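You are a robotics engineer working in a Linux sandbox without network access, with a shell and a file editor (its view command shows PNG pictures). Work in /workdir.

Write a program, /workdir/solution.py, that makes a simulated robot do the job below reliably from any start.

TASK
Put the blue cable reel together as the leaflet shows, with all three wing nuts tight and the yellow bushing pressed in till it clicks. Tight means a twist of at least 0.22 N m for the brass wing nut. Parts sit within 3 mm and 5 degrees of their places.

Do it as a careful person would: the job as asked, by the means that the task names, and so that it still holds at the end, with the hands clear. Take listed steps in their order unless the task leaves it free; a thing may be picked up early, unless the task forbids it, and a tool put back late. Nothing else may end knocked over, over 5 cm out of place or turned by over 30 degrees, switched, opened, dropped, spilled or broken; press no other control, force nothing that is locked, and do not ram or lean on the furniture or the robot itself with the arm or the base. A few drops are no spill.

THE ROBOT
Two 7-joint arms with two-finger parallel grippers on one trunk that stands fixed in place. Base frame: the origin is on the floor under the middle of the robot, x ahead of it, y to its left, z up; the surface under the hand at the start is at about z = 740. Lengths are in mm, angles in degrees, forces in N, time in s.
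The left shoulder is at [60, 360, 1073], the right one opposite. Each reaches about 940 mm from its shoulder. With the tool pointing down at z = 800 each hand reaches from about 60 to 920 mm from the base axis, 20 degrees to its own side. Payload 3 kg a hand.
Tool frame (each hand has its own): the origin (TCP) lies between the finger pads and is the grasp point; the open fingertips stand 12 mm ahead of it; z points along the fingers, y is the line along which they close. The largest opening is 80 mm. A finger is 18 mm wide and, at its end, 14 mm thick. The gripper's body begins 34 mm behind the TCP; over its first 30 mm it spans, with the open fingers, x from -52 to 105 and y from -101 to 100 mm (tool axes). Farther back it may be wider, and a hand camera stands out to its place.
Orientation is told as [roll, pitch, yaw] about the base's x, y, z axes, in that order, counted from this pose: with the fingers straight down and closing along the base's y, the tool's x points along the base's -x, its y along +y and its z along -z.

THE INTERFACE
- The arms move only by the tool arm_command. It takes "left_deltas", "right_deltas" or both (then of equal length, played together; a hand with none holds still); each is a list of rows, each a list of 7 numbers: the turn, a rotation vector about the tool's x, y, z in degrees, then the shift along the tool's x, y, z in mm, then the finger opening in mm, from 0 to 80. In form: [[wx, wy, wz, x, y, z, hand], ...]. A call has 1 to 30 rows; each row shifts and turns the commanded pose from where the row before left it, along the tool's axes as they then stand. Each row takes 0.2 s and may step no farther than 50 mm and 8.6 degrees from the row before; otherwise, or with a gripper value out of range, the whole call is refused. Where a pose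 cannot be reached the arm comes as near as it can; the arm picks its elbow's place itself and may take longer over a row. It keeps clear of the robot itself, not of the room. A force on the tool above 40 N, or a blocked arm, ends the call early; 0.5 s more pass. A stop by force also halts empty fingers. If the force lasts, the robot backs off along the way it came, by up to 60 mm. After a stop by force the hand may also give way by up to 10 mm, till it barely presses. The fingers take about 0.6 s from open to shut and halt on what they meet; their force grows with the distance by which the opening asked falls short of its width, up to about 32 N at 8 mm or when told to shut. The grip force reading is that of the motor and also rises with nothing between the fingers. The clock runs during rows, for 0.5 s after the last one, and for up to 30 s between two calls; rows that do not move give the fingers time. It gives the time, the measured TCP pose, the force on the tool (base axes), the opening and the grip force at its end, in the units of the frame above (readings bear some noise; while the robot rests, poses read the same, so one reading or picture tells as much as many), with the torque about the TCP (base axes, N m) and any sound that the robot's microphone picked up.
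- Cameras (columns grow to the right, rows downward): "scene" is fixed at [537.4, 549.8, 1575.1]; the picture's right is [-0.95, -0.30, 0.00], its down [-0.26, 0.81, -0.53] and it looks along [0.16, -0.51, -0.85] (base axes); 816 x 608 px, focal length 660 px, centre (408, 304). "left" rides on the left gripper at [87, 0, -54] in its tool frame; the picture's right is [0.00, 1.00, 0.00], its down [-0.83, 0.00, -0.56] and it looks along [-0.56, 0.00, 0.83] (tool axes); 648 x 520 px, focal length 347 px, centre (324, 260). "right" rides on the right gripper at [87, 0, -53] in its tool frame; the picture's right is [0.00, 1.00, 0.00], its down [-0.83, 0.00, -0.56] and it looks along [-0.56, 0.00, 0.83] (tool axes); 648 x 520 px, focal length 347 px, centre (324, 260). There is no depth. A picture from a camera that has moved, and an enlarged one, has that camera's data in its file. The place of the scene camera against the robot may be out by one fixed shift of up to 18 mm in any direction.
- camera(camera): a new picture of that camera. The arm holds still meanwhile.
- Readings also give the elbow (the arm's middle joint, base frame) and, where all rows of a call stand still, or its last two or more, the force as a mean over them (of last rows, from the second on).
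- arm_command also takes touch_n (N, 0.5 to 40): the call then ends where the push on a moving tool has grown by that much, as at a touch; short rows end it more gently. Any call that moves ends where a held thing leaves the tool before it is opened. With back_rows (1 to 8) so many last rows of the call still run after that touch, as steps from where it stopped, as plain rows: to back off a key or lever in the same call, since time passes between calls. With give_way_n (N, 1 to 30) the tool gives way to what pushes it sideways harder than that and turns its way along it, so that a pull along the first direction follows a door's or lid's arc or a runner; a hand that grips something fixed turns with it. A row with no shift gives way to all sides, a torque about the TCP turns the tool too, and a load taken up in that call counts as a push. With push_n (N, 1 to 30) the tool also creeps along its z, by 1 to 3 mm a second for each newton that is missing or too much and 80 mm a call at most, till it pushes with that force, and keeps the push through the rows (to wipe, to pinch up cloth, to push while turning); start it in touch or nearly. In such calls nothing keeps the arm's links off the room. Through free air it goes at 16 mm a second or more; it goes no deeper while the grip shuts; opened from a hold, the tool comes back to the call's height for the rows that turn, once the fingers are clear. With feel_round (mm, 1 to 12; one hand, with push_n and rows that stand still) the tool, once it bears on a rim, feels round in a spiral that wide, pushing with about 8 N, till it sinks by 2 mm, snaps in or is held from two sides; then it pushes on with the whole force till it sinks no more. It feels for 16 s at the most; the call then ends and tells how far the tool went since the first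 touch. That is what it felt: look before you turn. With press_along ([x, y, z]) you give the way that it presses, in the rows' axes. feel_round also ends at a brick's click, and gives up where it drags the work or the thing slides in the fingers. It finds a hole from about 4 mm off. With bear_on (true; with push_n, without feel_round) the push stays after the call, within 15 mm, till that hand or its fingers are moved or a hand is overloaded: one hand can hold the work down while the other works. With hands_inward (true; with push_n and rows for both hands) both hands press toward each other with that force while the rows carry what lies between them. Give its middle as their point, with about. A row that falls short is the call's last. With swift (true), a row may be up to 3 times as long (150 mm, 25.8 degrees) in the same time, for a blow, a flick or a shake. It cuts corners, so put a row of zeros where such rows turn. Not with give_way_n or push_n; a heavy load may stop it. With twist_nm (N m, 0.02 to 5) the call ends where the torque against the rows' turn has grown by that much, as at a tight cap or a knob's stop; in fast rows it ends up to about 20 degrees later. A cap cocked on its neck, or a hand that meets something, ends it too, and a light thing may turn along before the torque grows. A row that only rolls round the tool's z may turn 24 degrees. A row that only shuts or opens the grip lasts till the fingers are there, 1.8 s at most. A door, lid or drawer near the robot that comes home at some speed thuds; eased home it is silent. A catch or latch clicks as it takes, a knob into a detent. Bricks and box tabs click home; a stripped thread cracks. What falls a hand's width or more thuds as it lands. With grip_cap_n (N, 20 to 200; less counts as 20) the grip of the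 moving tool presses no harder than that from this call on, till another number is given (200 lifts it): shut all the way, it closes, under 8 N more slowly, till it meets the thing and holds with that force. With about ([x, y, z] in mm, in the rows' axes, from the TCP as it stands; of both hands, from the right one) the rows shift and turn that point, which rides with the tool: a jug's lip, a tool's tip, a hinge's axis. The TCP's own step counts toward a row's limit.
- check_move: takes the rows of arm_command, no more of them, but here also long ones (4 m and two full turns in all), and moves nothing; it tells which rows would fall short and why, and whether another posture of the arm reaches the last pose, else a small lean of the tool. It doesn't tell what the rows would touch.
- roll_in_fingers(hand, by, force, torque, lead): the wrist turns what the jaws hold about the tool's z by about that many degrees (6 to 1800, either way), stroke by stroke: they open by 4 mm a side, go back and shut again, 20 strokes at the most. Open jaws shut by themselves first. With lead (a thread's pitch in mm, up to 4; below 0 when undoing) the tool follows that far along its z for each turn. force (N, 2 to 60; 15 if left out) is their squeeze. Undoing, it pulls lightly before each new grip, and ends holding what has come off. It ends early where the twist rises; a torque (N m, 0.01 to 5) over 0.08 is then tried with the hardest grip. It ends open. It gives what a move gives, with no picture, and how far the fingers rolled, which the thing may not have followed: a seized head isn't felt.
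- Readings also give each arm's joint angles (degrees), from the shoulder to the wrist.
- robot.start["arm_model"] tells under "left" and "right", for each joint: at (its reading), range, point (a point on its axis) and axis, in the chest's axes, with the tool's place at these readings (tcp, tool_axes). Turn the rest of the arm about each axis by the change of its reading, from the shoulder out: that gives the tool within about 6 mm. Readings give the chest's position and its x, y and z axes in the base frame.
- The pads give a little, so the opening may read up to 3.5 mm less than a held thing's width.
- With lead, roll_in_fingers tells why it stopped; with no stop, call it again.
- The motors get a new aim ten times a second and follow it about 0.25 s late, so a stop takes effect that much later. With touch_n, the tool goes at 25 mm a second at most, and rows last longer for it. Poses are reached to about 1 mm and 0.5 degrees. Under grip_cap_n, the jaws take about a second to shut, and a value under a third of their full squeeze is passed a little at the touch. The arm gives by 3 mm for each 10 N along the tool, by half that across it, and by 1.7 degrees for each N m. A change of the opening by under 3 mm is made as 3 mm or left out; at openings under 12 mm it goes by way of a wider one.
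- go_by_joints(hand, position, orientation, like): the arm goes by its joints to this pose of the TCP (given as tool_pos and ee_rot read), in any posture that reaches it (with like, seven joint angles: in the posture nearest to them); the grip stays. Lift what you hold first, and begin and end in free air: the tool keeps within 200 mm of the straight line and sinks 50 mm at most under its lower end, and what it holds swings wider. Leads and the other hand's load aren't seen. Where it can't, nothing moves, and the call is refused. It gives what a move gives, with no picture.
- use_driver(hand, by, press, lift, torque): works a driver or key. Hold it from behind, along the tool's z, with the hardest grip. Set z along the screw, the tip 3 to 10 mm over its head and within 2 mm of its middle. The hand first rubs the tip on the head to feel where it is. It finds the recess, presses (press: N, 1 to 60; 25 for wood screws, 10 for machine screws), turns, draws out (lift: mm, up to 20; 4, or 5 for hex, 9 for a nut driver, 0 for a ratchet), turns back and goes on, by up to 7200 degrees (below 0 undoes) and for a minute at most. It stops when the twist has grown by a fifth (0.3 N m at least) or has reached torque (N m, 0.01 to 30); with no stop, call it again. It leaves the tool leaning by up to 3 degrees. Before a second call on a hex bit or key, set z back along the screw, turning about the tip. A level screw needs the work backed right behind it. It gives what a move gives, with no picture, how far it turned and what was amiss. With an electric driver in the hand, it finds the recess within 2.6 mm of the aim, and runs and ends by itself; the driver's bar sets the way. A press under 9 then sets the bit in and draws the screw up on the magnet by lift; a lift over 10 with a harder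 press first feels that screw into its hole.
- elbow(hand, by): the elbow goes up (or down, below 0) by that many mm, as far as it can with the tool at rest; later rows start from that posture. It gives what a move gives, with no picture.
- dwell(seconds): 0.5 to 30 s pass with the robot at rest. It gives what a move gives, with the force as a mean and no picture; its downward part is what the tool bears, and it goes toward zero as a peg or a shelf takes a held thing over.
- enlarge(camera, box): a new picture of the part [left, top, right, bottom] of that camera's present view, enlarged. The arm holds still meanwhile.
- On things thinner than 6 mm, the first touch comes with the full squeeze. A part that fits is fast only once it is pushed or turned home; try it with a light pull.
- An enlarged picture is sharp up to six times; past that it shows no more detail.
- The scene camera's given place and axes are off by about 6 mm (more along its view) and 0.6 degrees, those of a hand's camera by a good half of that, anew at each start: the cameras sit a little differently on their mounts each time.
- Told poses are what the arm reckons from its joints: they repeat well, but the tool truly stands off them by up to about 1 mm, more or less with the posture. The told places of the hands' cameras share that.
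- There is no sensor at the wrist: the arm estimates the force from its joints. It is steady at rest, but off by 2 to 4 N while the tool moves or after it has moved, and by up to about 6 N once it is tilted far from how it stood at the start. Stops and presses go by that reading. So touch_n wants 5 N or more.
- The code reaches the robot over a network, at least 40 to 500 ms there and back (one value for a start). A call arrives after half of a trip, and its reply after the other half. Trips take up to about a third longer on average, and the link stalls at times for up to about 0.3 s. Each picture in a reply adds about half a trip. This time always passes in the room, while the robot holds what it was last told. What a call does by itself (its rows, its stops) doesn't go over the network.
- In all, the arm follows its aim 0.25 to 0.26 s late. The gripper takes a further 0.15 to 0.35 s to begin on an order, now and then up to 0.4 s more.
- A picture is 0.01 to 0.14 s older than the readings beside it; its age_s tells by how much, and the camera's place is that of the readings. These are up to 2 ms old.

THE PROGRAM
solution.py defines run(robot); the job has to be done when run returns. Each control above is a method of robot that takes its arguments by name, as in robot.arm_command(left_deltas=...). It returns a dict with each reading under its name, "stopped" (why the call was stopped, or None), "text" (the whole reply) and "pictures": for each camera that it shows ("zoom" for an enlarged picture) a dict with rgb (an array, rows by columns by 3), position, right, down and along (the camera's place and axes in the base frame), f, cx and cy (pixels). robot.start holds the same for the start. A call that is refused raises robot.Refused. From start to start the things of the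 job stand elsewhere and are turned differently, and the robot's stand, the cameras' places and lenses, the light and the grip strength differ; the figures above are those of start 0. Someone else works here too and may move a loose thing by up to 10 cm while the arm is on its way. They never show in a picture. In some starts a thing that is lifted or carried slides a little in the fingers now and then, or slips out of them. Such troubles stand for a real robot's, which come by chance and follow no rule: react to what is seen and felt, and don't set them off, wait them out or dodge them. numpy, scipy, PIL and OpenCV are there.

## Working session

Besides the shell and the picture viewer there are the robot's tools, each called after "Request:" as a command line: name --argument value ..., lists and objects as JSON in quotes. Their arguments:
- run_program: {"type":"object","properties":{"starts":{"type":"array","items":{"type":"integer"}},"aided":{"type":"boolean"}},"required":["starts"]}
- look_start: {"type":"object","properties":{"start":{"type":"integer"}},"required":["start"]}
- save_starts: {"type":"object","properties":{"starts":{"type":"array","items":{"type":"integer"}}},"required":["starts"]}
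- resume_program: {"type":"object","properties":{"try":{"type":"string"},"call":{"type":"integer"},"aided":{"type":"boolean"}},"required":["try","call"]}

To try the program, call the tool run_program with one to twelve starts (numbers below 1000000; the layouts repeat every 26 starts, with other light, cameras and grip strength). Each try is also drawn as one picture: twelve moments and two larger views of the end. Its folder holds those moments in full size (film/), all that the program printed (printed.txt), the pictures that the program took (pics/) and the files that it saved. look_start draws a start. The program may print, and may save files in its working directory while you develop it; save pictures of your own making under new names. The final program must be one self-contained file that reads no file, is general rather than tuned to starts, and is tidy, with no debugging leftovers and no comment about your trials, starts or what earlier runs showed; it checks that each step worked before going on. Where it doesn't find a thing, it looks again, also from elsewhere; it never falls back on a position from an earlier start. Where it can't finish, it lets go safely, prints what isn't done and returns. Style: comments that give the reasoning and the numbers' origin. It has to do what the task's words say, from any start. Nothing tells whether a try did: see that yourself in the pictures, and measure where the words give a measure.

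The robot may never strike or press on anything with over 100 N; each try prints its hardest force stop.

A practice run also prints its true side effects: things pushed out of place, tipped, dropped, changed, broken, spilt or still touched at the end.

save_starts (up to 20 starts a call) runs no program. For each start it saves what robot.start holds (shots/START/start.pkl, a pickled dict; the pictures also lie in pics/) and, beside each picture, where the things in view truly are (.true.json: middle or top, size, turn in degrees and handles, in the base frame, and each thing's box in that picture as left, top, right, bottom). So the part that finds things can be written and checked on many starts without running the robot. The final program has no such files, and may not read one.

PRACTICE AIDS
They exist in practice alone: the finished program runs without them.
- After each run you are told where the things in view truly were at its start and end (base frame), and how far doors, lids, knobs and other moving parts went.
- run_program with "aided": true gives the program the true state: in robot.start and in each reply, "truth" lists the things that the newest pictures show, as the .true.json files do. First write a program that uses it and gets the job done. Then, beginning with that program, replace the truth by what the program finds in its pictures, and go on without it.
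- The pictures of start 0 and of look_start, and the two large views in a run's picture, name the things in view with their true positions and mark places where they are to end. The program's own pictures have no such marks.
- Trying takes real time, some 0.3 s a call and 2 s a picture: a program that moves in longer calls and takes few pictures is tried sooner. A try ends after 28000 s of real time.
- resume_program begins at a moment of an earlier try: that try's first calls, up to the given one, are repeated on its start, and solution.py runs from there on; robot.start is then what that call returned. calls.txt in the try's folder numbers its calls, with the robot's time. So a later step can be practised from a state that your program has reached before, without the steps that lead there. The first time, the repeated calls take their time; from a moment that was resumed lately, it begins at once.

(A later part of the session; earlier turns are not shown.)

View /workdir/runs/027_start4/film.png

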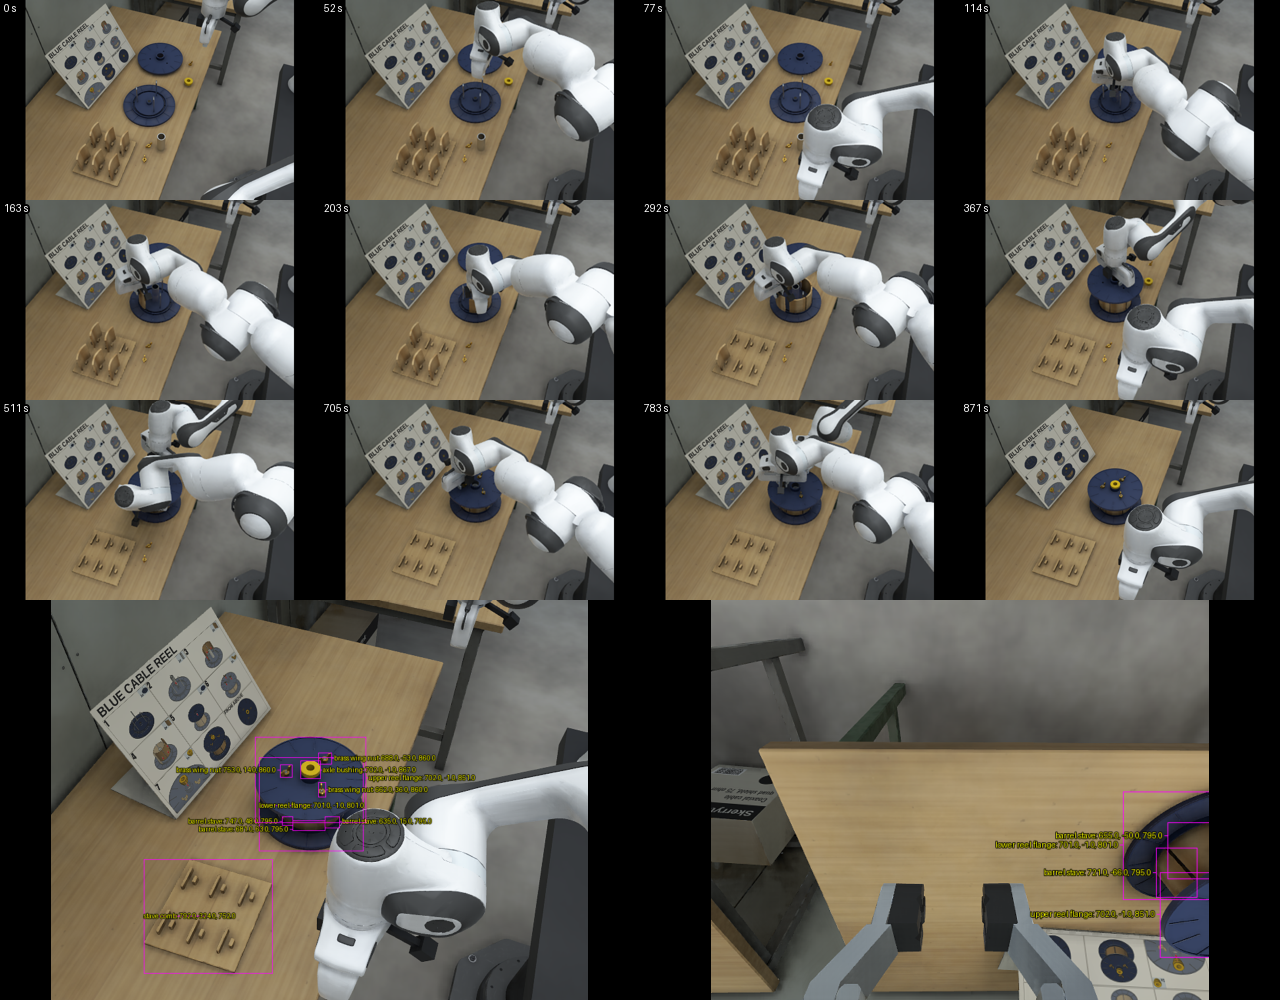

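```bash
cd /workdir && ls && wc -l src/*.py dev/*.py && cat mk.sh && cat src/a_geometry.py src/b_parts.py
```

```text
__pycache__
dev
lay.py
mk.sh
old
pics
runs
shots
solution.py
src
start0
   101 src/a_geometry.py
   244 src/b_parts.py
   234 src/c_vision.py
   202 src/d_arm.py
   662 src/e_job.py
    35 dev/base0.py
    49 dev/base1.py
    13 dev/c1.py
     8 dev/ed.py
    41 dev/g1.py
    16 dev/g2.py
    28 dev/g3.py
    55 dev/g4.py
    82 dev/geo.py
    49 dev/mock.py
    11 dev/mont.py
    35 dev/off.py
    22 dev/resid.py
    12 dev/show.py
     8 dev/state.py
    15 dev/t1.py
    17 dev/t2.py
    18 dev/t3.py
    10 dev/t4.py
    94 dev/wrap.py
    33 dev/x1.py
    33 dev/x2.py
  2127 total
#!/bin/bash
cd /workdir; if [ "$1" = final ]; then cat src/[a-e]*.py > solution.py; else cat src/[a-e]*.py dev/wrap.py $2 > solution.py; fi; python3 -m py_compile solution.py && wc -l solution.py
"""Puts the blue cable reel together in the leaflet's order: axle tube, three staves, the other
three staves, upper flange, three wing nuts, bushing.

Parts are found with the hand cameras, by fitting models of their edges to the pictures. Each one
is looked at just before it is gripped and again in the fingers, is set down by touch, and is
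checked in its place. Lengths are in mm, angles in degrees, forces in N and torques in N m. Poses
are 4 x 4 matrices in the base frame.
"""
import collections
import functools
import itertools
import re

import cv2
import numpy as np
from numpy.linalg import inv, norm
from scipy.ndimage import gaussian_filter1d, maximum_filter
from scipy.spatial.transform import Rotation

TABLE = 740.0                               # height of the work surface, as the task gives it
DOWN = np.diag([-1.0, 1.0, -1.0, 1.0])      # the tool at orientation [0, 0, 0]
FINGERTIP = 13.3                            # ahead of the TCP, measured by touching the table


class Stuck(Exception):
    """A step could not be done, retries included."""


class Astray(Exception):
    """A thing is not where it was taken to be, on the table or in the fingers."""

    def __init__(self, thing):
        super().__init__(thing.part.name)
        self.thing = thing


# ---------------------------------------------------------------- poses

def nudge(x=0.0, y=0.0, z=0.0, rx=0.0, ry=0.0, rz=0.0):
    """The pose made of a shift and a rotation vector."""
    pose = np.eye(4)
    pose[:3, :3] = cv2.Rodrigues(np.radians([rx, ry, rz], dtype=float))[0]
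    pose[:3, 3] = x, y, z
    return pose


def upright(place, z, yaw=0.0):
    return nudge(place[0], place[1], z, rz=yaw)


def at_height(pose, z):
    return nudge(z=z - pose[2, 3]) @ pose


def apply(pose, points):
    return points @ pose[:3, :3].T + pose[:3, 3]


def unit(angle):
    """Level unit vectors at these headings."""
    angle = np.radians(angle)
    return np.stack([np.cos(angle), np.sin(angle), 0 * angle], -1)


def heading(vector):
    return np.degrees(np.arctan2(vector[1], vector[0]))


def wrap(angle, period=360.0):
    return (angle + period / 2) % period - period / 2


def turn_of(pose):
    return Rotation.from_matrix(pose[:3, :3]).as_rotvec(degrees=True)


def tilt(pose):
    """Angle between a pose's z and the vertical, whichever way it points."""
    return np.degrees(np.arccos(min(abs(pose[2, 2]), 1.0)))


def apart(a, b):
    """Level distance between two poses."""
    return norm(a[:2, 3] - b[:2, 3])


def distinct(poses, distance):
    """The poses, less those that lie within the distance of an earlier one."""
    kept = []
    for pose in poses:
        if all(apart(pose, other) > distance for other in kept):
            kept.append(pose)
    return kept


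def grid(span, step, axes=np.eye(3)[:2]):
    """Shifts on a square grid along two axes."""
    ticks = np.arange(-(span // step), span // step + 1) * step
    return np.array(list(itertools.product(ticks, ticks))) @ axes


# ---------------------------------------------------------------- the parts' shapes
# Sizes were measured in close pictures of the parts. Each part's frame has its origin in the
# middle of its foot and z up. An edge is an array with one row for each sample: point, tangent,
# outward direction, and the mix of red, green, blue and warmth that is higher inside than outside.

BLUE = np.array([-1.0, 0.0, 1.0, 0.0])
YELLOW = np.array([0.0, 0.0, 0.0, 1.0])     # brass and the bushing are warmer than wood, also in shade
PALE = np.array([0.0, 0.0, 1.0, 0.0])       # bare steel has more blue than wood or the flanges
LIGHT = np.array([0.5, 0.5, 0.5, 0.0])
ANY = np.zeros(4)                           # for edges whose contrast depends on the background
UP = np.array([0.0, 0.0, 1.0])


def edge(points, tangents, outward, tint):
    columns = np.broadcast_arrays(np.reshape(points, (-1, 3)), tangents, outward)
    return np.hstack([*columns, np.tile(tint, (len(columns[0]), 1))])


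def arc(radius, z, angles, tint, centre=0.0):
    return edge(centre + radius * unit(angles) + z * UP, unit(angles + 90), unit(angles), tint)


def line(start, end, count, outward, tint):
    start, end = np.asarray(start, float), np.asarray(end, float)
    points = start + np.outer((np.arange(count) + 0.5) / count, end - start)
    return edge(points, (end - start) / norm(end - start), outward, tint)


def around(count):
    return np.arange(count) * 360.0 / count


def facing(eye, radius, count, centre=0.0):
    """Headings round an upright cylinder: those that face the eye, and the others."""
    angles = around(count)
    near = unit(angles) @ (eye - centre) > radius
    return angles[near], angles[~near]


def flanks(eye, radius, low, high, count, tint, centre=0.0):
    """The two outlines of an upright cylinder as the eye sees it."""
    offset = (eye - centre)[:2]
    spread = np.degrees(np.arccos(radius / max(norm(offset), radius)))
    sides = unit(heading(offset) + np.array([-spread, spread]))
    return np.vstack([line(centre + radius * side + low * UP, centre + radius * side + high * UP,
                           count, side, tint) for side in sides])


def in_ring(points, inner, outer, low, high, centre=(0.0, 0.0)):
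    radius = np.hypot(points[..., 0] - centre[0], points[..., 1] - centre[1])
    return (radius >= inner) & (radius < outer) & (points[..., 2] > low) & (points[..., 2] < high)


class Rod:
    """A tie rod of the lower flange. Its last 15 mm are bright thread with a tapered tip."""
    name, radius, height, symmetry = "tie rod", 3.0, 122.0, 0

    @staticmethod
    def edges(eye, centre=np.zeros(3)):
        towards = heading(eye - centre)
        return np.vstack([flanks(eye, 3, 112, 119, 6, PALE, centre),
                          arc(2, 122, towards + np.linspace(130, 230, 6), PALE, centre)])

    @staticmethod
    def solid(points):
        return in_ring(points, 0, 3, 0, 120)


class LowerFlange:
    """Its x points at one of the three rods; the six staves' slots lie 30 degrees off the rods."""
    name, radius, height, symmetry = "lower flange", 120.0, 122.0, 120
    crown = np.vstack([arc(120, 10, around(180), BLUE), arc(75.7, 10, around(60), -PALE)])
    rods = 54 * unit(around(3))

    @classmethod
    def edges(cls, eye):
        # The groove is dark. Its outer wall's chamfer is lit only where it faces the eye.
        angles = around(60) + 3
        steepness = (unit(angles) @ eye - 76) / eye[2]
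        return np.vstack([
            arc(120, 8.2, facing(eye, 120, 72)[1], BLUE),
            arc(75.7, 14, angles[steepness < -0.25], -PALE),
            arc(77.3, 16.7, angles[steepness > 0], -PALE),
            arc(65.7, 16.7, heading(eye) + np.linspace(75, 285, 30), PALE),
            arc(7.6, 30, around(12), -BLUE),                                # the spigot's dark end
            *[Rod.edges(eye, rod) for rod in cls.rods],
            *[arc(3, 107.3, heading(eye - rod) + np.linspace(-30, 30, 3), PALE, rod) for rod in cls.rods]])

    @classmethod
    def solid(cls, points):
        rods = np.any([Rod.solid(points - rod) for rod in cls.rods], 0)
        walls = in_ring(points, 61, 65, 0, 16) | in_ring(points, 78, 82, 0, 16)
        return rods | walls | in_ring(points, 0, 120, 0, 8) | in_ring(points, 0, 12, 0, 28)


class UpperFlange:
    """Its x points at one of the three holes."""
    name, radius, height, symmetry = "upper flange", 120.0, 31.0, 120
    crown = arc(120, 15, around(180), BLUE)

    @staticmethod
    def edges(eye):
        return np.vstack([
            arc(120, 16.5, facing(eye, 120, 90)[1], BLUE),
            arc(17, 31, around(30), -PALE),                                 # the collar's bore
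            arc(22.6, 31, heading(eye) + np.linspace(-55, 55, 12), PALE),
            *[arc(4, 15, around(12), -PALE, rod) for rod in LowerFlange.rods]])

    @staticmethod
    def solid(points):
        return in_ring(points, 17, 120, 8, 15) | in_ring(points, 17, 22.6, 0, 31) | in_ring(points, 64, 80, 0, 9)


class ClosedReel(UpperFlange):
    """The upper flange in its place, where the rods' bright tips fill its holes."""

    @staticmethod
    def edges(eye):
        return np.vstack([UpperFlange.edges(eye)[:-36],
                          *[Rod.edges(eye, rod - 96 * UP) for rod in LowerFlange.rods]])


class Tube:
    name, radius, height, symmetry = "axle tube", 16.0, 91.0, 0
    crown = np.vstack([arc(16, 91, around(30), PALE), arc(13, 91, around(30), -PALE)])

    @classmethod
    def edges(cls, eye):
        return np.vstack([cls.crown, flanks(eye, 16, 10, 85, 12, ANY),
                          arc(16, 0, heading(eye) + np.linspace(-60, 60, 12), ANY)])

    @staticmethod
    def solid(points):
        return in_ring(points, 13, 16, 0, 91)


class Stave:
    """A sector of the barrel. Its origin is in the middle of the wall and its x points outward."""
    name, radius, height, symmetry = "stave", 36.0, 95.0, 360
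    axis = np.array([-71.5, 0.0, 0.0])
    inner, outer, half = 68.0, 75.0, 28.25
    crown = np.vstack([arc(outer, 95, np.linspace(-27, 27, 20), LIGHT, axis),
                       arc(inner, 95, np.linspace(-27, 27, 20), -LIGHT, axis)])

    @classmethod
    def edges(cls, eye):
        angles = np.linspace(-26, 26, 18)
        found = [arc(radius, z, angles[::step], ANY, cls.axis)
                 for radius in (cls.inner, cls.outer) for z, step in ((95, 1), (0, 2))]
        for sign in (-1, 1):
            along = unit(sign * (cls.half + 90))
            a, b = (cls.axis + radius * unit(sign * cls.half) for radius in (cls.inner, cls.outer))
            found += [line(a + z * UP, b + z * UP, 5, along, ANY) for z in (0, 95)]
            found += [line(corner + 5 * UP, corner + 95 * UP, 12, along, ANY) for corner in (a, b)]
        back = flanks(eye, cls.outer, 5, 95, 12, ANY, cls.axis)
        return np.vstack([*found, back[back[:, 6] > np.cos(np.radians(cls.half))]])

    @classmethod
    def solid(cls, points):
        points = points - cls.axis
        return (in_ring(points, cls.inner, cls.outer, 0, 95)
                & (abs(points[..., 1]) < points[..., 0] * np.tan(np.radians(cls.half))))


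class Nut:
    """Its x runs along the wings."""
    name, radius, height, symmetry = "wing nut", 17.0, 19.0, 180
    crown = np.vstack([arc(7.5, 8, around(20), YELLOW), arc(3.35, 8, around(12), -LIGHT)])
    wing = np.array([(7.5, 2.0), (11.8, 2.5), (16.9, 10.7), (17.1, 15.5), (16.1, 18.6), (10.0, 18.4),
                     (5.7, 8.0)])           # outline of a wing: distance from the axis, height

    @classmethod
    def edges(cls, eye):
        near, far = facing(eye, 7.5, 24)
        found = [arc(3.35, 8.1, around(14), -LIGHT), arc(7.5, 0, near, YELLOW), arc(7.5, 8.1, far, YELLOW),
                 flanks(eye, 7.5, 1, 7, 3, YELLOW)]
        for end, side in itertools.product((-1, 1), repeat=2):
            corners = np.array([(end * x, side * 1.7, z) for x, z in cls.wing[1:]])
            for a, b in zip(corners, corners[1:]):
                outward = end * np.cross([0, 1, 0], b - a) / norm(b - a)
                # An edge is part of the outline where just one of its two faces is seen.
                rim_seen, face_seen = outward @ (eye - a) > 0, side * (eye - a)[1] > 0
                if rim_seen != face_seen:
                    found.append(line(a, b, int(norm(b - a) / 2) + 1,
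                                      [0, side, 0] if rim_seen else outward, YELLOW))
        return np.vstack(found)

    @staticmethod
    def solid(points):
        x, y, z = np.moveaxis(abs(points), -1, 0)
        wings = (y < 1.7) & (x < 17) & (x > 2.5 + 0.41 * z) & (z > 1.6 * x - 16.4) & (z < 18.5)
        return wings & (points[..., 2] > 2) | in_ring(points, 3.35, 7.5, 0, 8.1)


class Bushing:
    name, radius, height, symmetry = "bushing", 21.0, 22.0, 0
    crown = np.vstack([arc(20.5, 21, around(40), YELLOW), arc(9, 21, around(20), -LIGHT)])

    @staticmethod
    def edges(eye):
        return np.vstack([arc(9, 22, around(24), -LIGHT), arc(20, 22, facing(eye, 20, 40)[1], YELLOW),
                          arc(15.6, 0, heading(eye) + np.linspace(-45, 45, 10), YELLOW),
                          flanks(eye, 21, 13, 20, 4, YELLOW)])

    @staticmethod
    def solid(points):
        return in_ring(points, 9, 15.6, 0, 22) | in_ring(points, 9, 21, 11.7, 21)


class Comb:
    """The stand that the staves come in; only ever an obstacle. Its x is the staves' x."""
    name, radius, height = "comb", 138.0, 24.0

    @staticmethod
    def solid(points):
        x, y, z = abs(points[..., 0]), abs(points[..., 1]), points[..., 2]
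        return (z > 0) & ((x < 97) & (y < 102) & (z < 8) | (x < 85) & (y < 85) & (z < 24))


@functools.lru_cache(None)
def cloud(part):
    """Points that fill a part, close enough together to catch a rod; shuffled, so that any slice is a fair sample."""
    across, up = np.arange(-part.radius, part.radius + 1, 3.0), np.arange(part.height - 0.3, 0, -2.0)
    points = np.stack(np.meshgrid(across, across, up), -1).reshape(-1, 3)
    return np.random.default_rng(0).permutation(points[part.solid(points)])


def under_hand(opening):
    """Points of the tool's frame on the sides of the hand that face the work."""
    body = itertools.product(np.linspace(-52, 105, 14), np.linspace(-101, 101, 18), [-34])
    finger = (0, FINGERTIP), (7, FINGERTIP), (14, FINGERTIP), (22, -10), (30, -18), (38, -26)
    return np.array([*body, *[(x, side * (opening / 2 + y), z) for x in (-9, 0, 9) for side in (-1, 1) for y, z in finger]])


def in_hand(points, opening, margin=0.0):
    """Which points of the tool's frame lie in the fingers, their slanting links or the body."""
    x, z = points[..., 0], points[..., 2]
    y = abs(points[..., 1]) - opening / 2
    fingers = ((abs(x) < 9 + margin) & (z < FINGERTIP + margin) & (y > -margin)
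               & (y < 14 + margin + np.maximum(-z - 2, 0)) & (y > -z - 18 - margin))
    body = (x > -52 - margin) & (x < 105 + margin) & (abs(points[..., 1]) < 101 + margin)
    return np.where(z < -34 + margin, body, fingers)
```

```bash
cd /workdir && cat src/c_vision.py
```

```text
# ---------------------------------------------------------------- seeing

class View:
    """One picture of a hand camera, with the hand's state when it was taken."""

    def __init__(self, picture, arm):
        self.arm, self.tool, self.opening = arm, arm.pose, arm.width
        self.told = nudge(*picture["position"])
        axes = np.transpose([picture["right"], picture["down"], picture["along"]])
        self.told[:3, :3] = Rotation.from_matrix(axes).as_matrix()
        self.focal = picture["f"]
        self.centre = np.array([picture["cx"], picture["cy"]]) - 0.5
        rgb = np.asarray(picture["rgb"], np.float32)
        # Warmth is red against blue whatever the brightness, on about the scale of the other three.
        self.rgb = np.dstack([rgb, 150 * (rgb[..., 0] - rgb[..., 2]) / (rgb[..., 0] + rgb[..., 2] + 16)])
        self.slopes = {}

    @property
    def pose(self):
        return self.told @ self.arm.mount

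    def pixels(self, points):
        """Where points of the camera's frame appear."""
        return points[..., :2] / np.maximum(points[..., 2:], 1.0) * self.focal + self.centre

    def on_plane(self, pixels, z):
        rays = np.append((pixels - self.centre) / self.focal, np.ones((len(pixels), 1)), 1) @ self.pose[:3, :3].T
        return self.pose[:3, 3] + rays * (z - self.pose[2, 3]) / np.minimum(rays[:, 2:], -1e-3)

    def project(self, to_camera, edges):
        """Pixels of edge samples, and the edges' outward normals in the picture."""
        at, ahead, outside = (self.pixels(apply(to_camera, edges[:, :3] + 0.1 * step))
                              for step in (0, edges[:, 3:6], edges[:, 6:9]))
        normals = (ahead - at) @ [[0, 1], [-1, 0]]
        normals *= np.where(np.sum(normals * (outside - at), 1, keepdims=True) < 0, -1, 1)
        return at, normals / (norm(normals, axis=1, keepdims=True) + 1e-9)

    def inside(self, pixels, border):
        return np.all((pixels > border) & (pixels < np.array(self.rgb.shape[1::-1]) - 1 - border), -1)

    def visible_edges(self, part, pose, others=()):
        """The part's edge samples that neither it, the fingers nor the other parts hide."""
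        eye = apply(inv(pose), self.pose[:3, 3])
        edges = part.edges(eye)
        edges = edges[self.inside(self.pixels(apply(inv(self.pose) @ pose, edges[:, :3])), 4)]
        if not len(edges):
            return edges
        sight = eye - edges[:, :3]
        length = norm(sight, axis=1)[:, None]
        # Lines of sight are sampled up to 45 mm short of the lens, where the hand's own body begins.
        steps = np.minimum(np.r_[1.5:12:1.5, 12:length.max():4], length - 45) / length
        rays = edges[:, None, :3] + sight[:, None] * steps[..., None]
        hidden = part.solid(rays)
        in_tool = apply(inv(self.tool) @ pose, rays)
        hidden |= in_hand(in_tool, self.opening, 1.0) & (in_tool[..., 2] > -33)
        for other, other_pose in others:
            hidden |= other.solid(apply(inv(other_pose) @ pose, rays))
        return edges[~hidden.any(1)]

    def sample(self, image, pixels):
        pixels = pixels.astype(np.float32)
        return cv2.remap(image, pixels[..., 0], pixels[..., 1], cv2.INTER_LINEAR, borderMode=cv2.BORDER_REPLICATE)

    def slope(self, blur):
        """Colour gradients along columns and rows, per pixel."""
        if blur not in self.slopes:
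            smooth = cv2.GaussianBlur(self.rgb, (0, 0), blur)
            self.slopes[blur] = np.gradient(smooth, axis=(1, 0))
        return self.slopes[blur]

    def match(self, to_camera, edges, reach):
        """For each sample the best edge within reach (pixels): its place, normal and strength."""
        at, normals = self.project(to_camera, edges)
        steps = np.arange(-reach - 2.5, reach + 2.6, 0.5)
        across = at[:, None] + normals[:, None] * steps[:, None]
        along = (normals @ [[0, 1], [-1, 0]])[:, None]
        profile = np.mean([self.sample(self.rgb, across + k * along) for k in (-2, -1, 0, 1, 2)], 0)
        strength = contrast(2 * gaussian_filter1d(profile, 1.6, axis=1, order=1), edges[:, None, 9:])[:, 4:-4]
        before, middle, after = strength[:, :-2], strength[:, 1:-1], strength[:, 2:]
        peaks = np.where((middle >= before) & (middle > after), np.maximum(middle, 0), 0)
        best = np.arange(len(at)), np.argmax(np.sqrt(peaks) / (1 + (steps[5:-5] / reach) ** 2), 1)
        a, b, c = before[best], middle[best], after[best]
        offset = steps[5:-5][best[1]] + np.clip(0.25 * (a - c) / np.minimum(a - 2 * b + c, -1e-6), -0.5, 0.5)
        return at + normals * offset[:, None], normals, peaks[best]


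FAINT = 1.5     # grey levels per pixel: about the steepest slope that grain and wood figure make


def contrast(slopes, tints):
    """How well outward colour slopes suit the edges' tints."""
    return np.where(tints.any(-1), -np.sum(slopes * tints, -1), norm(slopes[..., :3], axis=-1))


def search(part, view, seeds, shifts, others=()):
    """Of all seed poses moved by all shifts, the one whose edges lie best on the picture's."""
    camera = inv(view.pose)
    best, best_score = seeds[0], -np.inf
    # The blur is matched to the grid's pitch, so that no edge falls between two tries.
    pitch = norm(shifts[1] - shifts[0]) * view.focal / norm((camera @ seeds[0])[:3, 3] + camera[:3, :3] @ UP * part.height / 2)
    blur = float(np.clip(round(pitch) / 2, 1, 5))
    by_column, by_row = view.slope(blur)
    for seed in seeds:
        edges = view.visible_edges(part, seed, others)
        if len(edges) < 8:
            continue
        normals = view.project(camera @ seed, edges)[1]
        pixels = view.pixels(apply(camera @ seed, edges[:, :3]) + (shifts @ camera[:3, :3].T)[:, None])
        slopes = view.sample(by_column, pixels) * normals[:, :1] + view.sample(by_row, pixels) * normals[:, 1:]
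        along = (view.sample(by_column, pixels) * normals[:, 1:] - view.sample(by_row, pixels) * normals[:, :1])[..., :3]
        strength = contrast(slopes, edges[:, 9:]) - np.where(edges[:, 9:].any(1), 0, norm(along, axis=-1))
        scores = np.mean(strength / (abs(strength) + norm(along, axis=-1) + 4 * FAINT / blur), 1)
        if scores.max() > best_score:
            best, best_score = nudge(*shifts[scores.argmax()]) @ seed, scores.max()
    return best


def solve(views, edge_sets, to_camera, sigma):
    """Robust least squares: the parameters that lay the edges on the pictures.

    to_camera(parameters, i) is the part's pose in the camera of view i, and sigma tells how far
    each parameter may be from zero. Also returns the share of samples that met an edge.
    """
    sigma = np.maximum(sigma, 1e-3)
    values = np.zeros(len(sigma))
    used = [i for i, edges in enumerate(edge_sets) if len(edges)]
    if sum(map(len, edge_sets)) < 8:
        return values, 0.0
    for reach in (14, 10, 8, 6, 4, 3, 2, 2) if views[0].arm.doubt > 1 else (6, 4, 3, 2, 2):
        matches = {i: views[i].match(to_camera(values, i), edge_sets[i], reach) for i in used}
        strength = np.concatenate([matches[i][2] for i in used])

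        def misses(trial):
            return np.concatenate([np.sum((views[i].pixels(apply(to_camera(trial, i), edge_sets[i][:, :3]))
                                           - matches[i][0]) * matches[i][1], 1) for i in used])

        start = misses(values)
        jacobian = np.transpose([(misses(values + 0.01 * axis) - start) / 0.01 for axis in np.eye(len(sigma))])
        step = np.zeros(len(sigma))
        for _ in range(8):
            weights = strength / (strength + 2 * FAINT) / (1 + ((start + jacobian @ step) * 3 / reach) ** 2) ** 2
            step = -np.linalg.solve(jacobian.T @ (jacobian * weights[:, None]) + np.diag(sigma ** -2.0),
                                    jacobian.T @ (weights * start) + values / sigma ** 2)
        values = values + step
    return values, np.mean((abs(misses(values)) < 1.2) & (strength > 2 * FAINT))


def fit(part, view, pose, sigma, others=(), frame=None):
    """Refines a pose. sigma: its freedom along and about the axes of frame (the part's own if none)."""
    frame = pose if frame is None else frame
    camera, local = inv(view.pose) @ frame, inv(frame) @ pose
    values, share = solve([view], [view.visible_edges(part, pose, others)],
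                          lambda trial, _: camera @ nudge(*trial) @ local, sigma)
    return frame @ nudge(*values) @ local, share


def calibrate(views, pose):
    """Finds the error of the camera's mount from views of the lower flange from several sides.

    The task gives that error as about 3 mm and 0.3 degrees, and the arm's own as up to 1 mm.
    """
    arm = views[0].arm
    sigma = [5, 5, 10] + [4, 4, 4, 0.4, 0.4, 0.4] + [0.2, 0.2, 0.2] * len(views)
    cameras = [inv(view.told) for view in views]

    def to_camera(values, i):
        return (inv(arm.mount @ nudge(*values[3:9])) @ cameras[i] @ nudge(*values[9 + 3 * i:12 + 3 * i])
                @ pose @ nudge(*values[:2], rz=values[2]))

    edge_sets = [view.visible_edges(LowerFlange, pose) for view in views]
    values, share = solve(views, edge_sets, to_camera, sigma)
    arm.mount, arm.doubt = arm.mount @ nudge(*values[3:9]), 0.3
    return pose @ nudge(*values[:2], rz=values[2]), share


REGION = np.array([(450, -560), (980, 560)])    # the part of the table that the hands can reach


def scan(part, views, floor, count):
    """The likeliest places of an upright part: its crown is slid over plan views at its height."""
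    z = floor + part.crown[0, 2]
    xs, ys = np.meshgrid(*(np.arange(*ends, dtype=float) for ends in REGION.T), indexing="ij")
    plane = np.stack([xs, ys, np.full_like(xs, z)], -1)
    tints = np.unique(part.crown[:, 9:], axis=0)
    fields = np.zeros((len(tints), 2, *xs.shape), np.float32)
    for view in views:
        pixels = view.pixels(apply(inv(view.pose), plane))
        plan = cv2.GaussianBlur(view.sample(view.rgb, pixels), (0, 0), 1.2)
        for field, tint in zip(fields, tints):
            slope = np.array(np.gradient(plan @ tint))
            field -= slope / (norm(slope, axis=0) + 4 * FAINT) * view.inside(pixels, 3)
    half = int(part.radius) + 2
    best, best_yaw = np.full(xs.shape, -np.inf), np.zeros(xs.shape)
    for yaw in around(60) if part is Stave else [0]:
        turn = nudge(rz=yaw)
        cells = np.round(apply(turn, part.crown[:, :3])[:, :2]).astype(int) + half
        score = 0
        for field, tint in zip(fields, tints):
            mine = (part.crown[:, 9:] == tint).all(1)
            for axis in (0, 1):
                kernel = np.zeros((2 * half + 1, 2 * half + 1), np.float32)
                np.add.at(kernel, tuple(cells[mine].T), apply(turn, part.crown[mine, 6:9])[:, axis])
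                score = score + cv2.filter2D(field[axis], -1, kernel, borderType=cv2.BORDER_CONSTANT)
        best_yaw[score > best] = yaw
        best = np.maximum(best, score)
    peaks = np.argwhere((best == maximum_filter(best, half)) & (best > 0.08 * len(part.crown)))
    peaks = sorted(map(tuple, peaks), key=lambda cell: -best[cell])[:count]
    return [upright(plane[cell], floor, best_yaw[cell]) for cell in peaks]


def yellow_spots(view, part):
    """Places on the table where the picture has a yellow patch of about the part's size."""
    warmth = cv2.GaussianBlur(view.rgb[..., 3], (0, 0), 1)
    table = view.pixels(apply(inv(view.pose), grid(200, 8) + (750, view.pose[1, 3], TABLE)))
    # Measured against the table's warmth, the staves' shade is up to 25 higher and brass 30 to 80.
    table = view.sample(warmth, table[None, view.inside(table, 0)])
    _, _, stats, middles = cv2.connectedComponentsWithStats(np.uint8(warmth > np.median(table[table > 10]) + 28))
    places = view.on_plane(middles, TABLE + part.height / 2)
    sizes = np.sqrt(stats[:, cv2.CC_STAT_AREA]) * norm(places - view.pose[:3, 3], axis=1) / view.focal
    return [upright(place, TABLE) for place, size in zip(places, sizes / part.radius)
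            if 0.6 < size < 2.4 and np.all((place[:2] > REGION[0]) & (place[:2] < REGION[1]))]


def locate(part, view, guess, span, spread=180, others=()):
    """Finds a standing part within span of a guess and spread of its yaw: its pose and fit."""
    spread, step, doubt = min(spread, part.symmetry / 2), 8 if part is Nut else 3, view.arm.doubt
    seeds = [guess @ nudge(rz=yaw) for yaw in np.arange(-(spread // step), spread // step + 1) * step]
    sigma = 5, 5, doubt, doubt / 10, doubt / 10, 10 if part.symmetry else 0
    pose, share = max((fit(part, view, start, sigma, others) for start in
                       (guess, search(part, view, seeds, grid(span, max(span / 12, 0.8)), others))),
                      key=lambda result: result[1])
    return upright(pose[:3, 3], guess[2, 3], heading(pose[:3, 0])), share
```

```bash
cd /workdir && cat src/d_arm.py
```

```text
# ---------------------------------------------------------------- moving

CRUISE = 930.0      # TCP height at which the empty hand clears the finished reel by 40 mm
REACH = 800.0       # level reach from a shoulder with the fingers down, from the task's figures


def hand_pose(place, yaw, lean=np.zeros(3)):
    """The tool pointing down at a yaw, then leaned by a level rotation vector. The camera looks along the yaw."""
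    return nudge(*place, *lean) @ nudge(rz=yaw) @ DOWN


def yaw_and_lean(tool):
    """The inverse of hand_pose."""
    axis = np.cross(UP, -tool[:3, 2])
    lean = axis / (norm(axis) + 1e-12) * tilt(tool)
    return heading((nudge(0, 0, 0, *-lean) @ tool @ DOWN)[:3, 0]), lean


def is_clear(tool, opening, obstacles, margin=4.0):
    """Whether the hand, and the room behind it, is clear of the table and the obstacles."""
    return (apply(tool, under_hand(opening))[:, 2].min() > TABLE + 0.9
            and not any(in_hand(apply(inv(tool) @ pose, cloud(part)), opening, margin).any()
                        for part, pose in obstacles if apart(pose, tool) < part.radius + 220))


class Relief:
    """The height of the tallest obstacle within 6 mm of each place, on a 2 mm grid."""

    def __init__(self, obstacles):
        self.heights = np.full(np.diff(REGION, axis=0)[0] // 2, TABLE, np.float32)
        for part, pose in obstacles:
            points = apply(pose, cloud(part))
            np.maximum.at(self.heights, self.cells(points), points[:, 2])
        self.heights = cv2.dilate(self.heights, cv2.getStructuringElement(cv2.MORPH_ELLIPSE, (7, 7)))

    def cells(self, points):
        return tuple(np.clip((points[..., k] - REGION[0, k]) / 2, 0, size - 1).astype(int)
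                     for k, size in enumerate(self.heights.shape))

    def lift(self, points):
        """How far these points have to be raised to pass over everything."""
        return (self.heights[self.cells(points)] - points[..., 2]).max()


class Arm:
    def __init__(self, robot, side):
        self.robot, self.side = robot, side
        self.outward = 1 if side == "left" else -1
        self.shoulder = nudge(60, 360 * self.outward, 1073)
        self.mount = np.eye(4)              # the camera's true place against its told one
        self.doubt = 4.0                    # how far that may be out, until it is calibrated
        self.grip = 80.0
        self.thing = self.hold = None       # what is in the fingers, and how it was taken
        self.held = None                    # its pose in the tool's frame
        self.note(robot.start)
        self.aim = self.pose                # where the next row starts from

    def note(self, reply):
        self.pose = nudge(*reply[self.side + "_tool_pos"])
        self.pose[:3, :3] = Rotation.from_euler("xyz", reply[self.side + "_ee_rot"], degrees=True).as_matrix()
        self.pose = self.pose @ DOWN
        self.width = reply[self.side + "_grip_width"]
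        self.squeeze = reply[self.side + "_grasp_force"]
        self.force = np.array(reply[self.side + "_force"])

    def wrist(self, tool):
        """The last joint's angle from the middle of its range: it follows the yaw less the arm's bearing."""
        bearing = heading(tool[:3, 3] - self.shoulder[:3, 3])
        return wrap(yaw_and_lean(tool)[0] - bearing + 45 * self.outward)

    def stretch(self, tool):
        """How far a pose is beyond reach. It is the wrist joint, 210 mm behind the TCP, that counts."""
        return apart(tool @ nudge(z=-210), self.shoulder) - REACH

    def path(self, start, goal, step=45.0, turn=8.0, count=None):
        """Poses on a straight line, turning the way round that avoids the wrist's stop."""
        (yaw, lean), (goal_yaw, goal_lean) = yaw_and_lean(start), yaw_and_lean(goal)
        swing = self.wrist(goal) - self.wrist(start)
        swing += wrap(goal_yaw - yaw - swing)
        shift = goal[:3, 3] - start[:3, 3]
        count = count or int(max(norm(shift) / step, np.hypot(swing, norm(goal_lean - lean)) / turn) - 1e-6) + 1
        return [hand_pose(start[:3, 3] + shift * part, yaw + swing * part, lean + (goal_lean - lean) * part)
                for part in np.arange(1, count + 1) / count]

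    def through(self, goals, step, turn):
        return [pose for start, goal in zip([self.aim, *goals], goals) for pose in self.path(start, goal, step, turn)]

    def rows(self, poses):
        steps = [inv(a) @ b for a, b in zip([self.aim] + poses, poses)]
        return [[*np.round([*turn_of(step), *step[:3, 3]], 4).tolist(), float(self.grip)] for step in steps]

    def command(self, rows, **options):
        """Plays rows; the reply's text covers all the calls that this takes."""
        text = ""
        for first in range(0, len(rows), 30):
            reply = self.robot.arm_command(**{self.side + "_deltas": rows[first:first + 30]}, **options)
            self.note(reply)
            text += reply["text"]
            if reply["stopped"] or "out of reach" in reply["text"]:
                break
        return {**reply, "text": text}

    def move(self, *goals, grip=None, step=45.0, turn=8.0, rest=0, **options):
        """Straight moves through the goals, followed by rest rows. Returns the robot's reply."""
        goals = goals or [self.aim]
        goal = goals[-1]
        self.grip = self.grip if grip is None else grip
        way = inv(self.aim) @ goal
        reply = self.command(self.rows(self.through(goals, step, turn) + [goal] * rest), **options)
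        miss = inv(goal) @ self.pose
        if reply["stopped"] or "out of reach" in reply["text"] or "push_n" in options:
            self.aim = self.pose
        elif norm(way[:3, 3]) > 3 or norm(turn_of(way)) > 3:
            # Part of the miss is lasting, more so after a long way; the next move makes up for that part.
            self.aim = goal @ nudge(*miss[:3, 3] * (0.8 if norm(way[:3, 3]) > 60 else 0.35), *0.3 * turn_of(miss))
        else:
            self.aim = goal
        if self.thing:
            self.thing.pose = self.pose @ self.held
            if self.width < 1.5 or "left the tool" in reply["text"]:
                lost, self.thing = self.thing, None
                raise Astray(lost)
        return reply

    def go(self, *goals, **options):
        """A move through free air, which has to arrive."""
        reply = self.move(*goals, **options)
        miss = inv(goals[-1]) @ self.pose
        if norm(miss[:3, 3]) > 6 or norm(turn_of(miss)) > 4:
            raise Stuck(f"the {self.side} hand did not get to {goals[-1][:3, 3].round()}: {reply['stopped'] or 'out of reach'}")

    def rise(self, z=CRUISE):
        if self.pose[2, 3] < z - 3:
            self.go(at_height(self.aim, z))

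    def travel(self, goal, grip=None):
        """Up, across and down, so that the hand passes over everything on the table."""
        # A leaning hand's body hangs lower than its fingers, and so may what it holds.
        z = CRUISE + 1.5 * max(tilt(goal), tilt(self.aim), 20) - 30 + 45 * bool(self.thing)
        self.rise(z)
        self.go(at_height(goal, max(z, goal[2, 3])), grip=grip, rest=1)
        if goal[2, 3] < z:
            self.go(goal, rest=1)

    def carry(self, goal, obstacles):
        """Takes what is held to a pose, round tall things rather than over them, and no higher than need be."""
        start, end, relief = self.aim, goal @ inv(self.held), Relief(obstacles)
        load = apply(self.held, cloud(self.thing.part)[:800])
        shapes = np.array([np.vstack([load, under_hand(self.width)]) @ pose[:3, :3].T
                           for pose in [start] + self.path(start, end, count=24)])
        lowest = TABLE - shapes[:, :len(load), 2].min()

        def height(a, b, shapes):
            return relief.lift(np.linspace([*a[:2, 3], 0], [*b[:2, 3], 0], len(shapes))[:, None] + shapes) + 6

        def detours(pose, shape):
            # Only over the strip of the table that the job is known to stand on.
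            xs = 600, 800, start[0, 3], end[0, 3]
            vias = [nudge(*length * unit(angle + heading(pose[:3, 0]))) @ pose
                    for length in (45, 100, 160, 220) for angle in around(12)]
            return [(via, height(pose, via, np.array([shape] * 16))) for via in [pose] + vias
                    if min(xs) <= via[0, 3] <= max(xs) and self.stretch(via) <= max(self.stretch(pose), -15)]

        def route(out, back, middle):
            """The corners of three level legs, and their cost: length, weighted by height."""
            heights = np.maximum.accumulate([start[2, 3], out[1], middle, max(back[1], end[2, 3])])
            corners = [at_height(pose, z) for pose, z in zip((start, out[0], out[0], back[0], back[0], end), heights[1:].repeat(2))]
            points = np.array([pose[:3, 3] for pose in (start, *corners, end)])
            return norm(np.diff(points, axis=0), axis=1) @ (points[1:, 2] / 2 + points[:-1, 2] / 2 - lowest + 20), corners

        best, least = None, np.inf
        pairs = itertools.product(detours(start, shapes[0]), detours(end, shapes[-1]))
        for bound, out, back in sorted(((route(*pair, 0)[0], *pair) for pair in pairs), key=lambda item: item[0]):
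            if bound >= least:
                break
            cost, corners = route(out, back, height(out[0], back[0], shapes))
            if cost < least:
                best, least = corners, cost
        # Each rise ends with a row at rest, or the arm would cut the corner.
        self.go(*[best[k] for k in (0, 0, 1, 2, 2, 3, 4, 4, 5)], step=20, turn=7)

    def reaches(self, *goals):
        """Whether the hand can go through these poses in turn, clear of the robot itself."""
        rows = self.rows(self.through(goals, 400, 75))[:30]
        return "fall short" not in self.robot.check_move(**{self.side + "_deltas": rows})["text"]

        self.thing = None
        self.move(grip=opening, rest=2)

    def look(self):
        return View(self.robot.camera(camera=self.side)["pictures"][self.side], self)

    def within_reach(self, tool, slack=30):
        """The pose, drawn in towards the shoulder if need be."""
        offset = (tool - self.shoulder)[:2, 3]
        return nudge(*offset * min((REACH - slack) / norm(offset) - 1, 0)) @ tool

    def park(self):
        self.travel(hand_pose((480, 400 * self.outward, 1000), 0))
```

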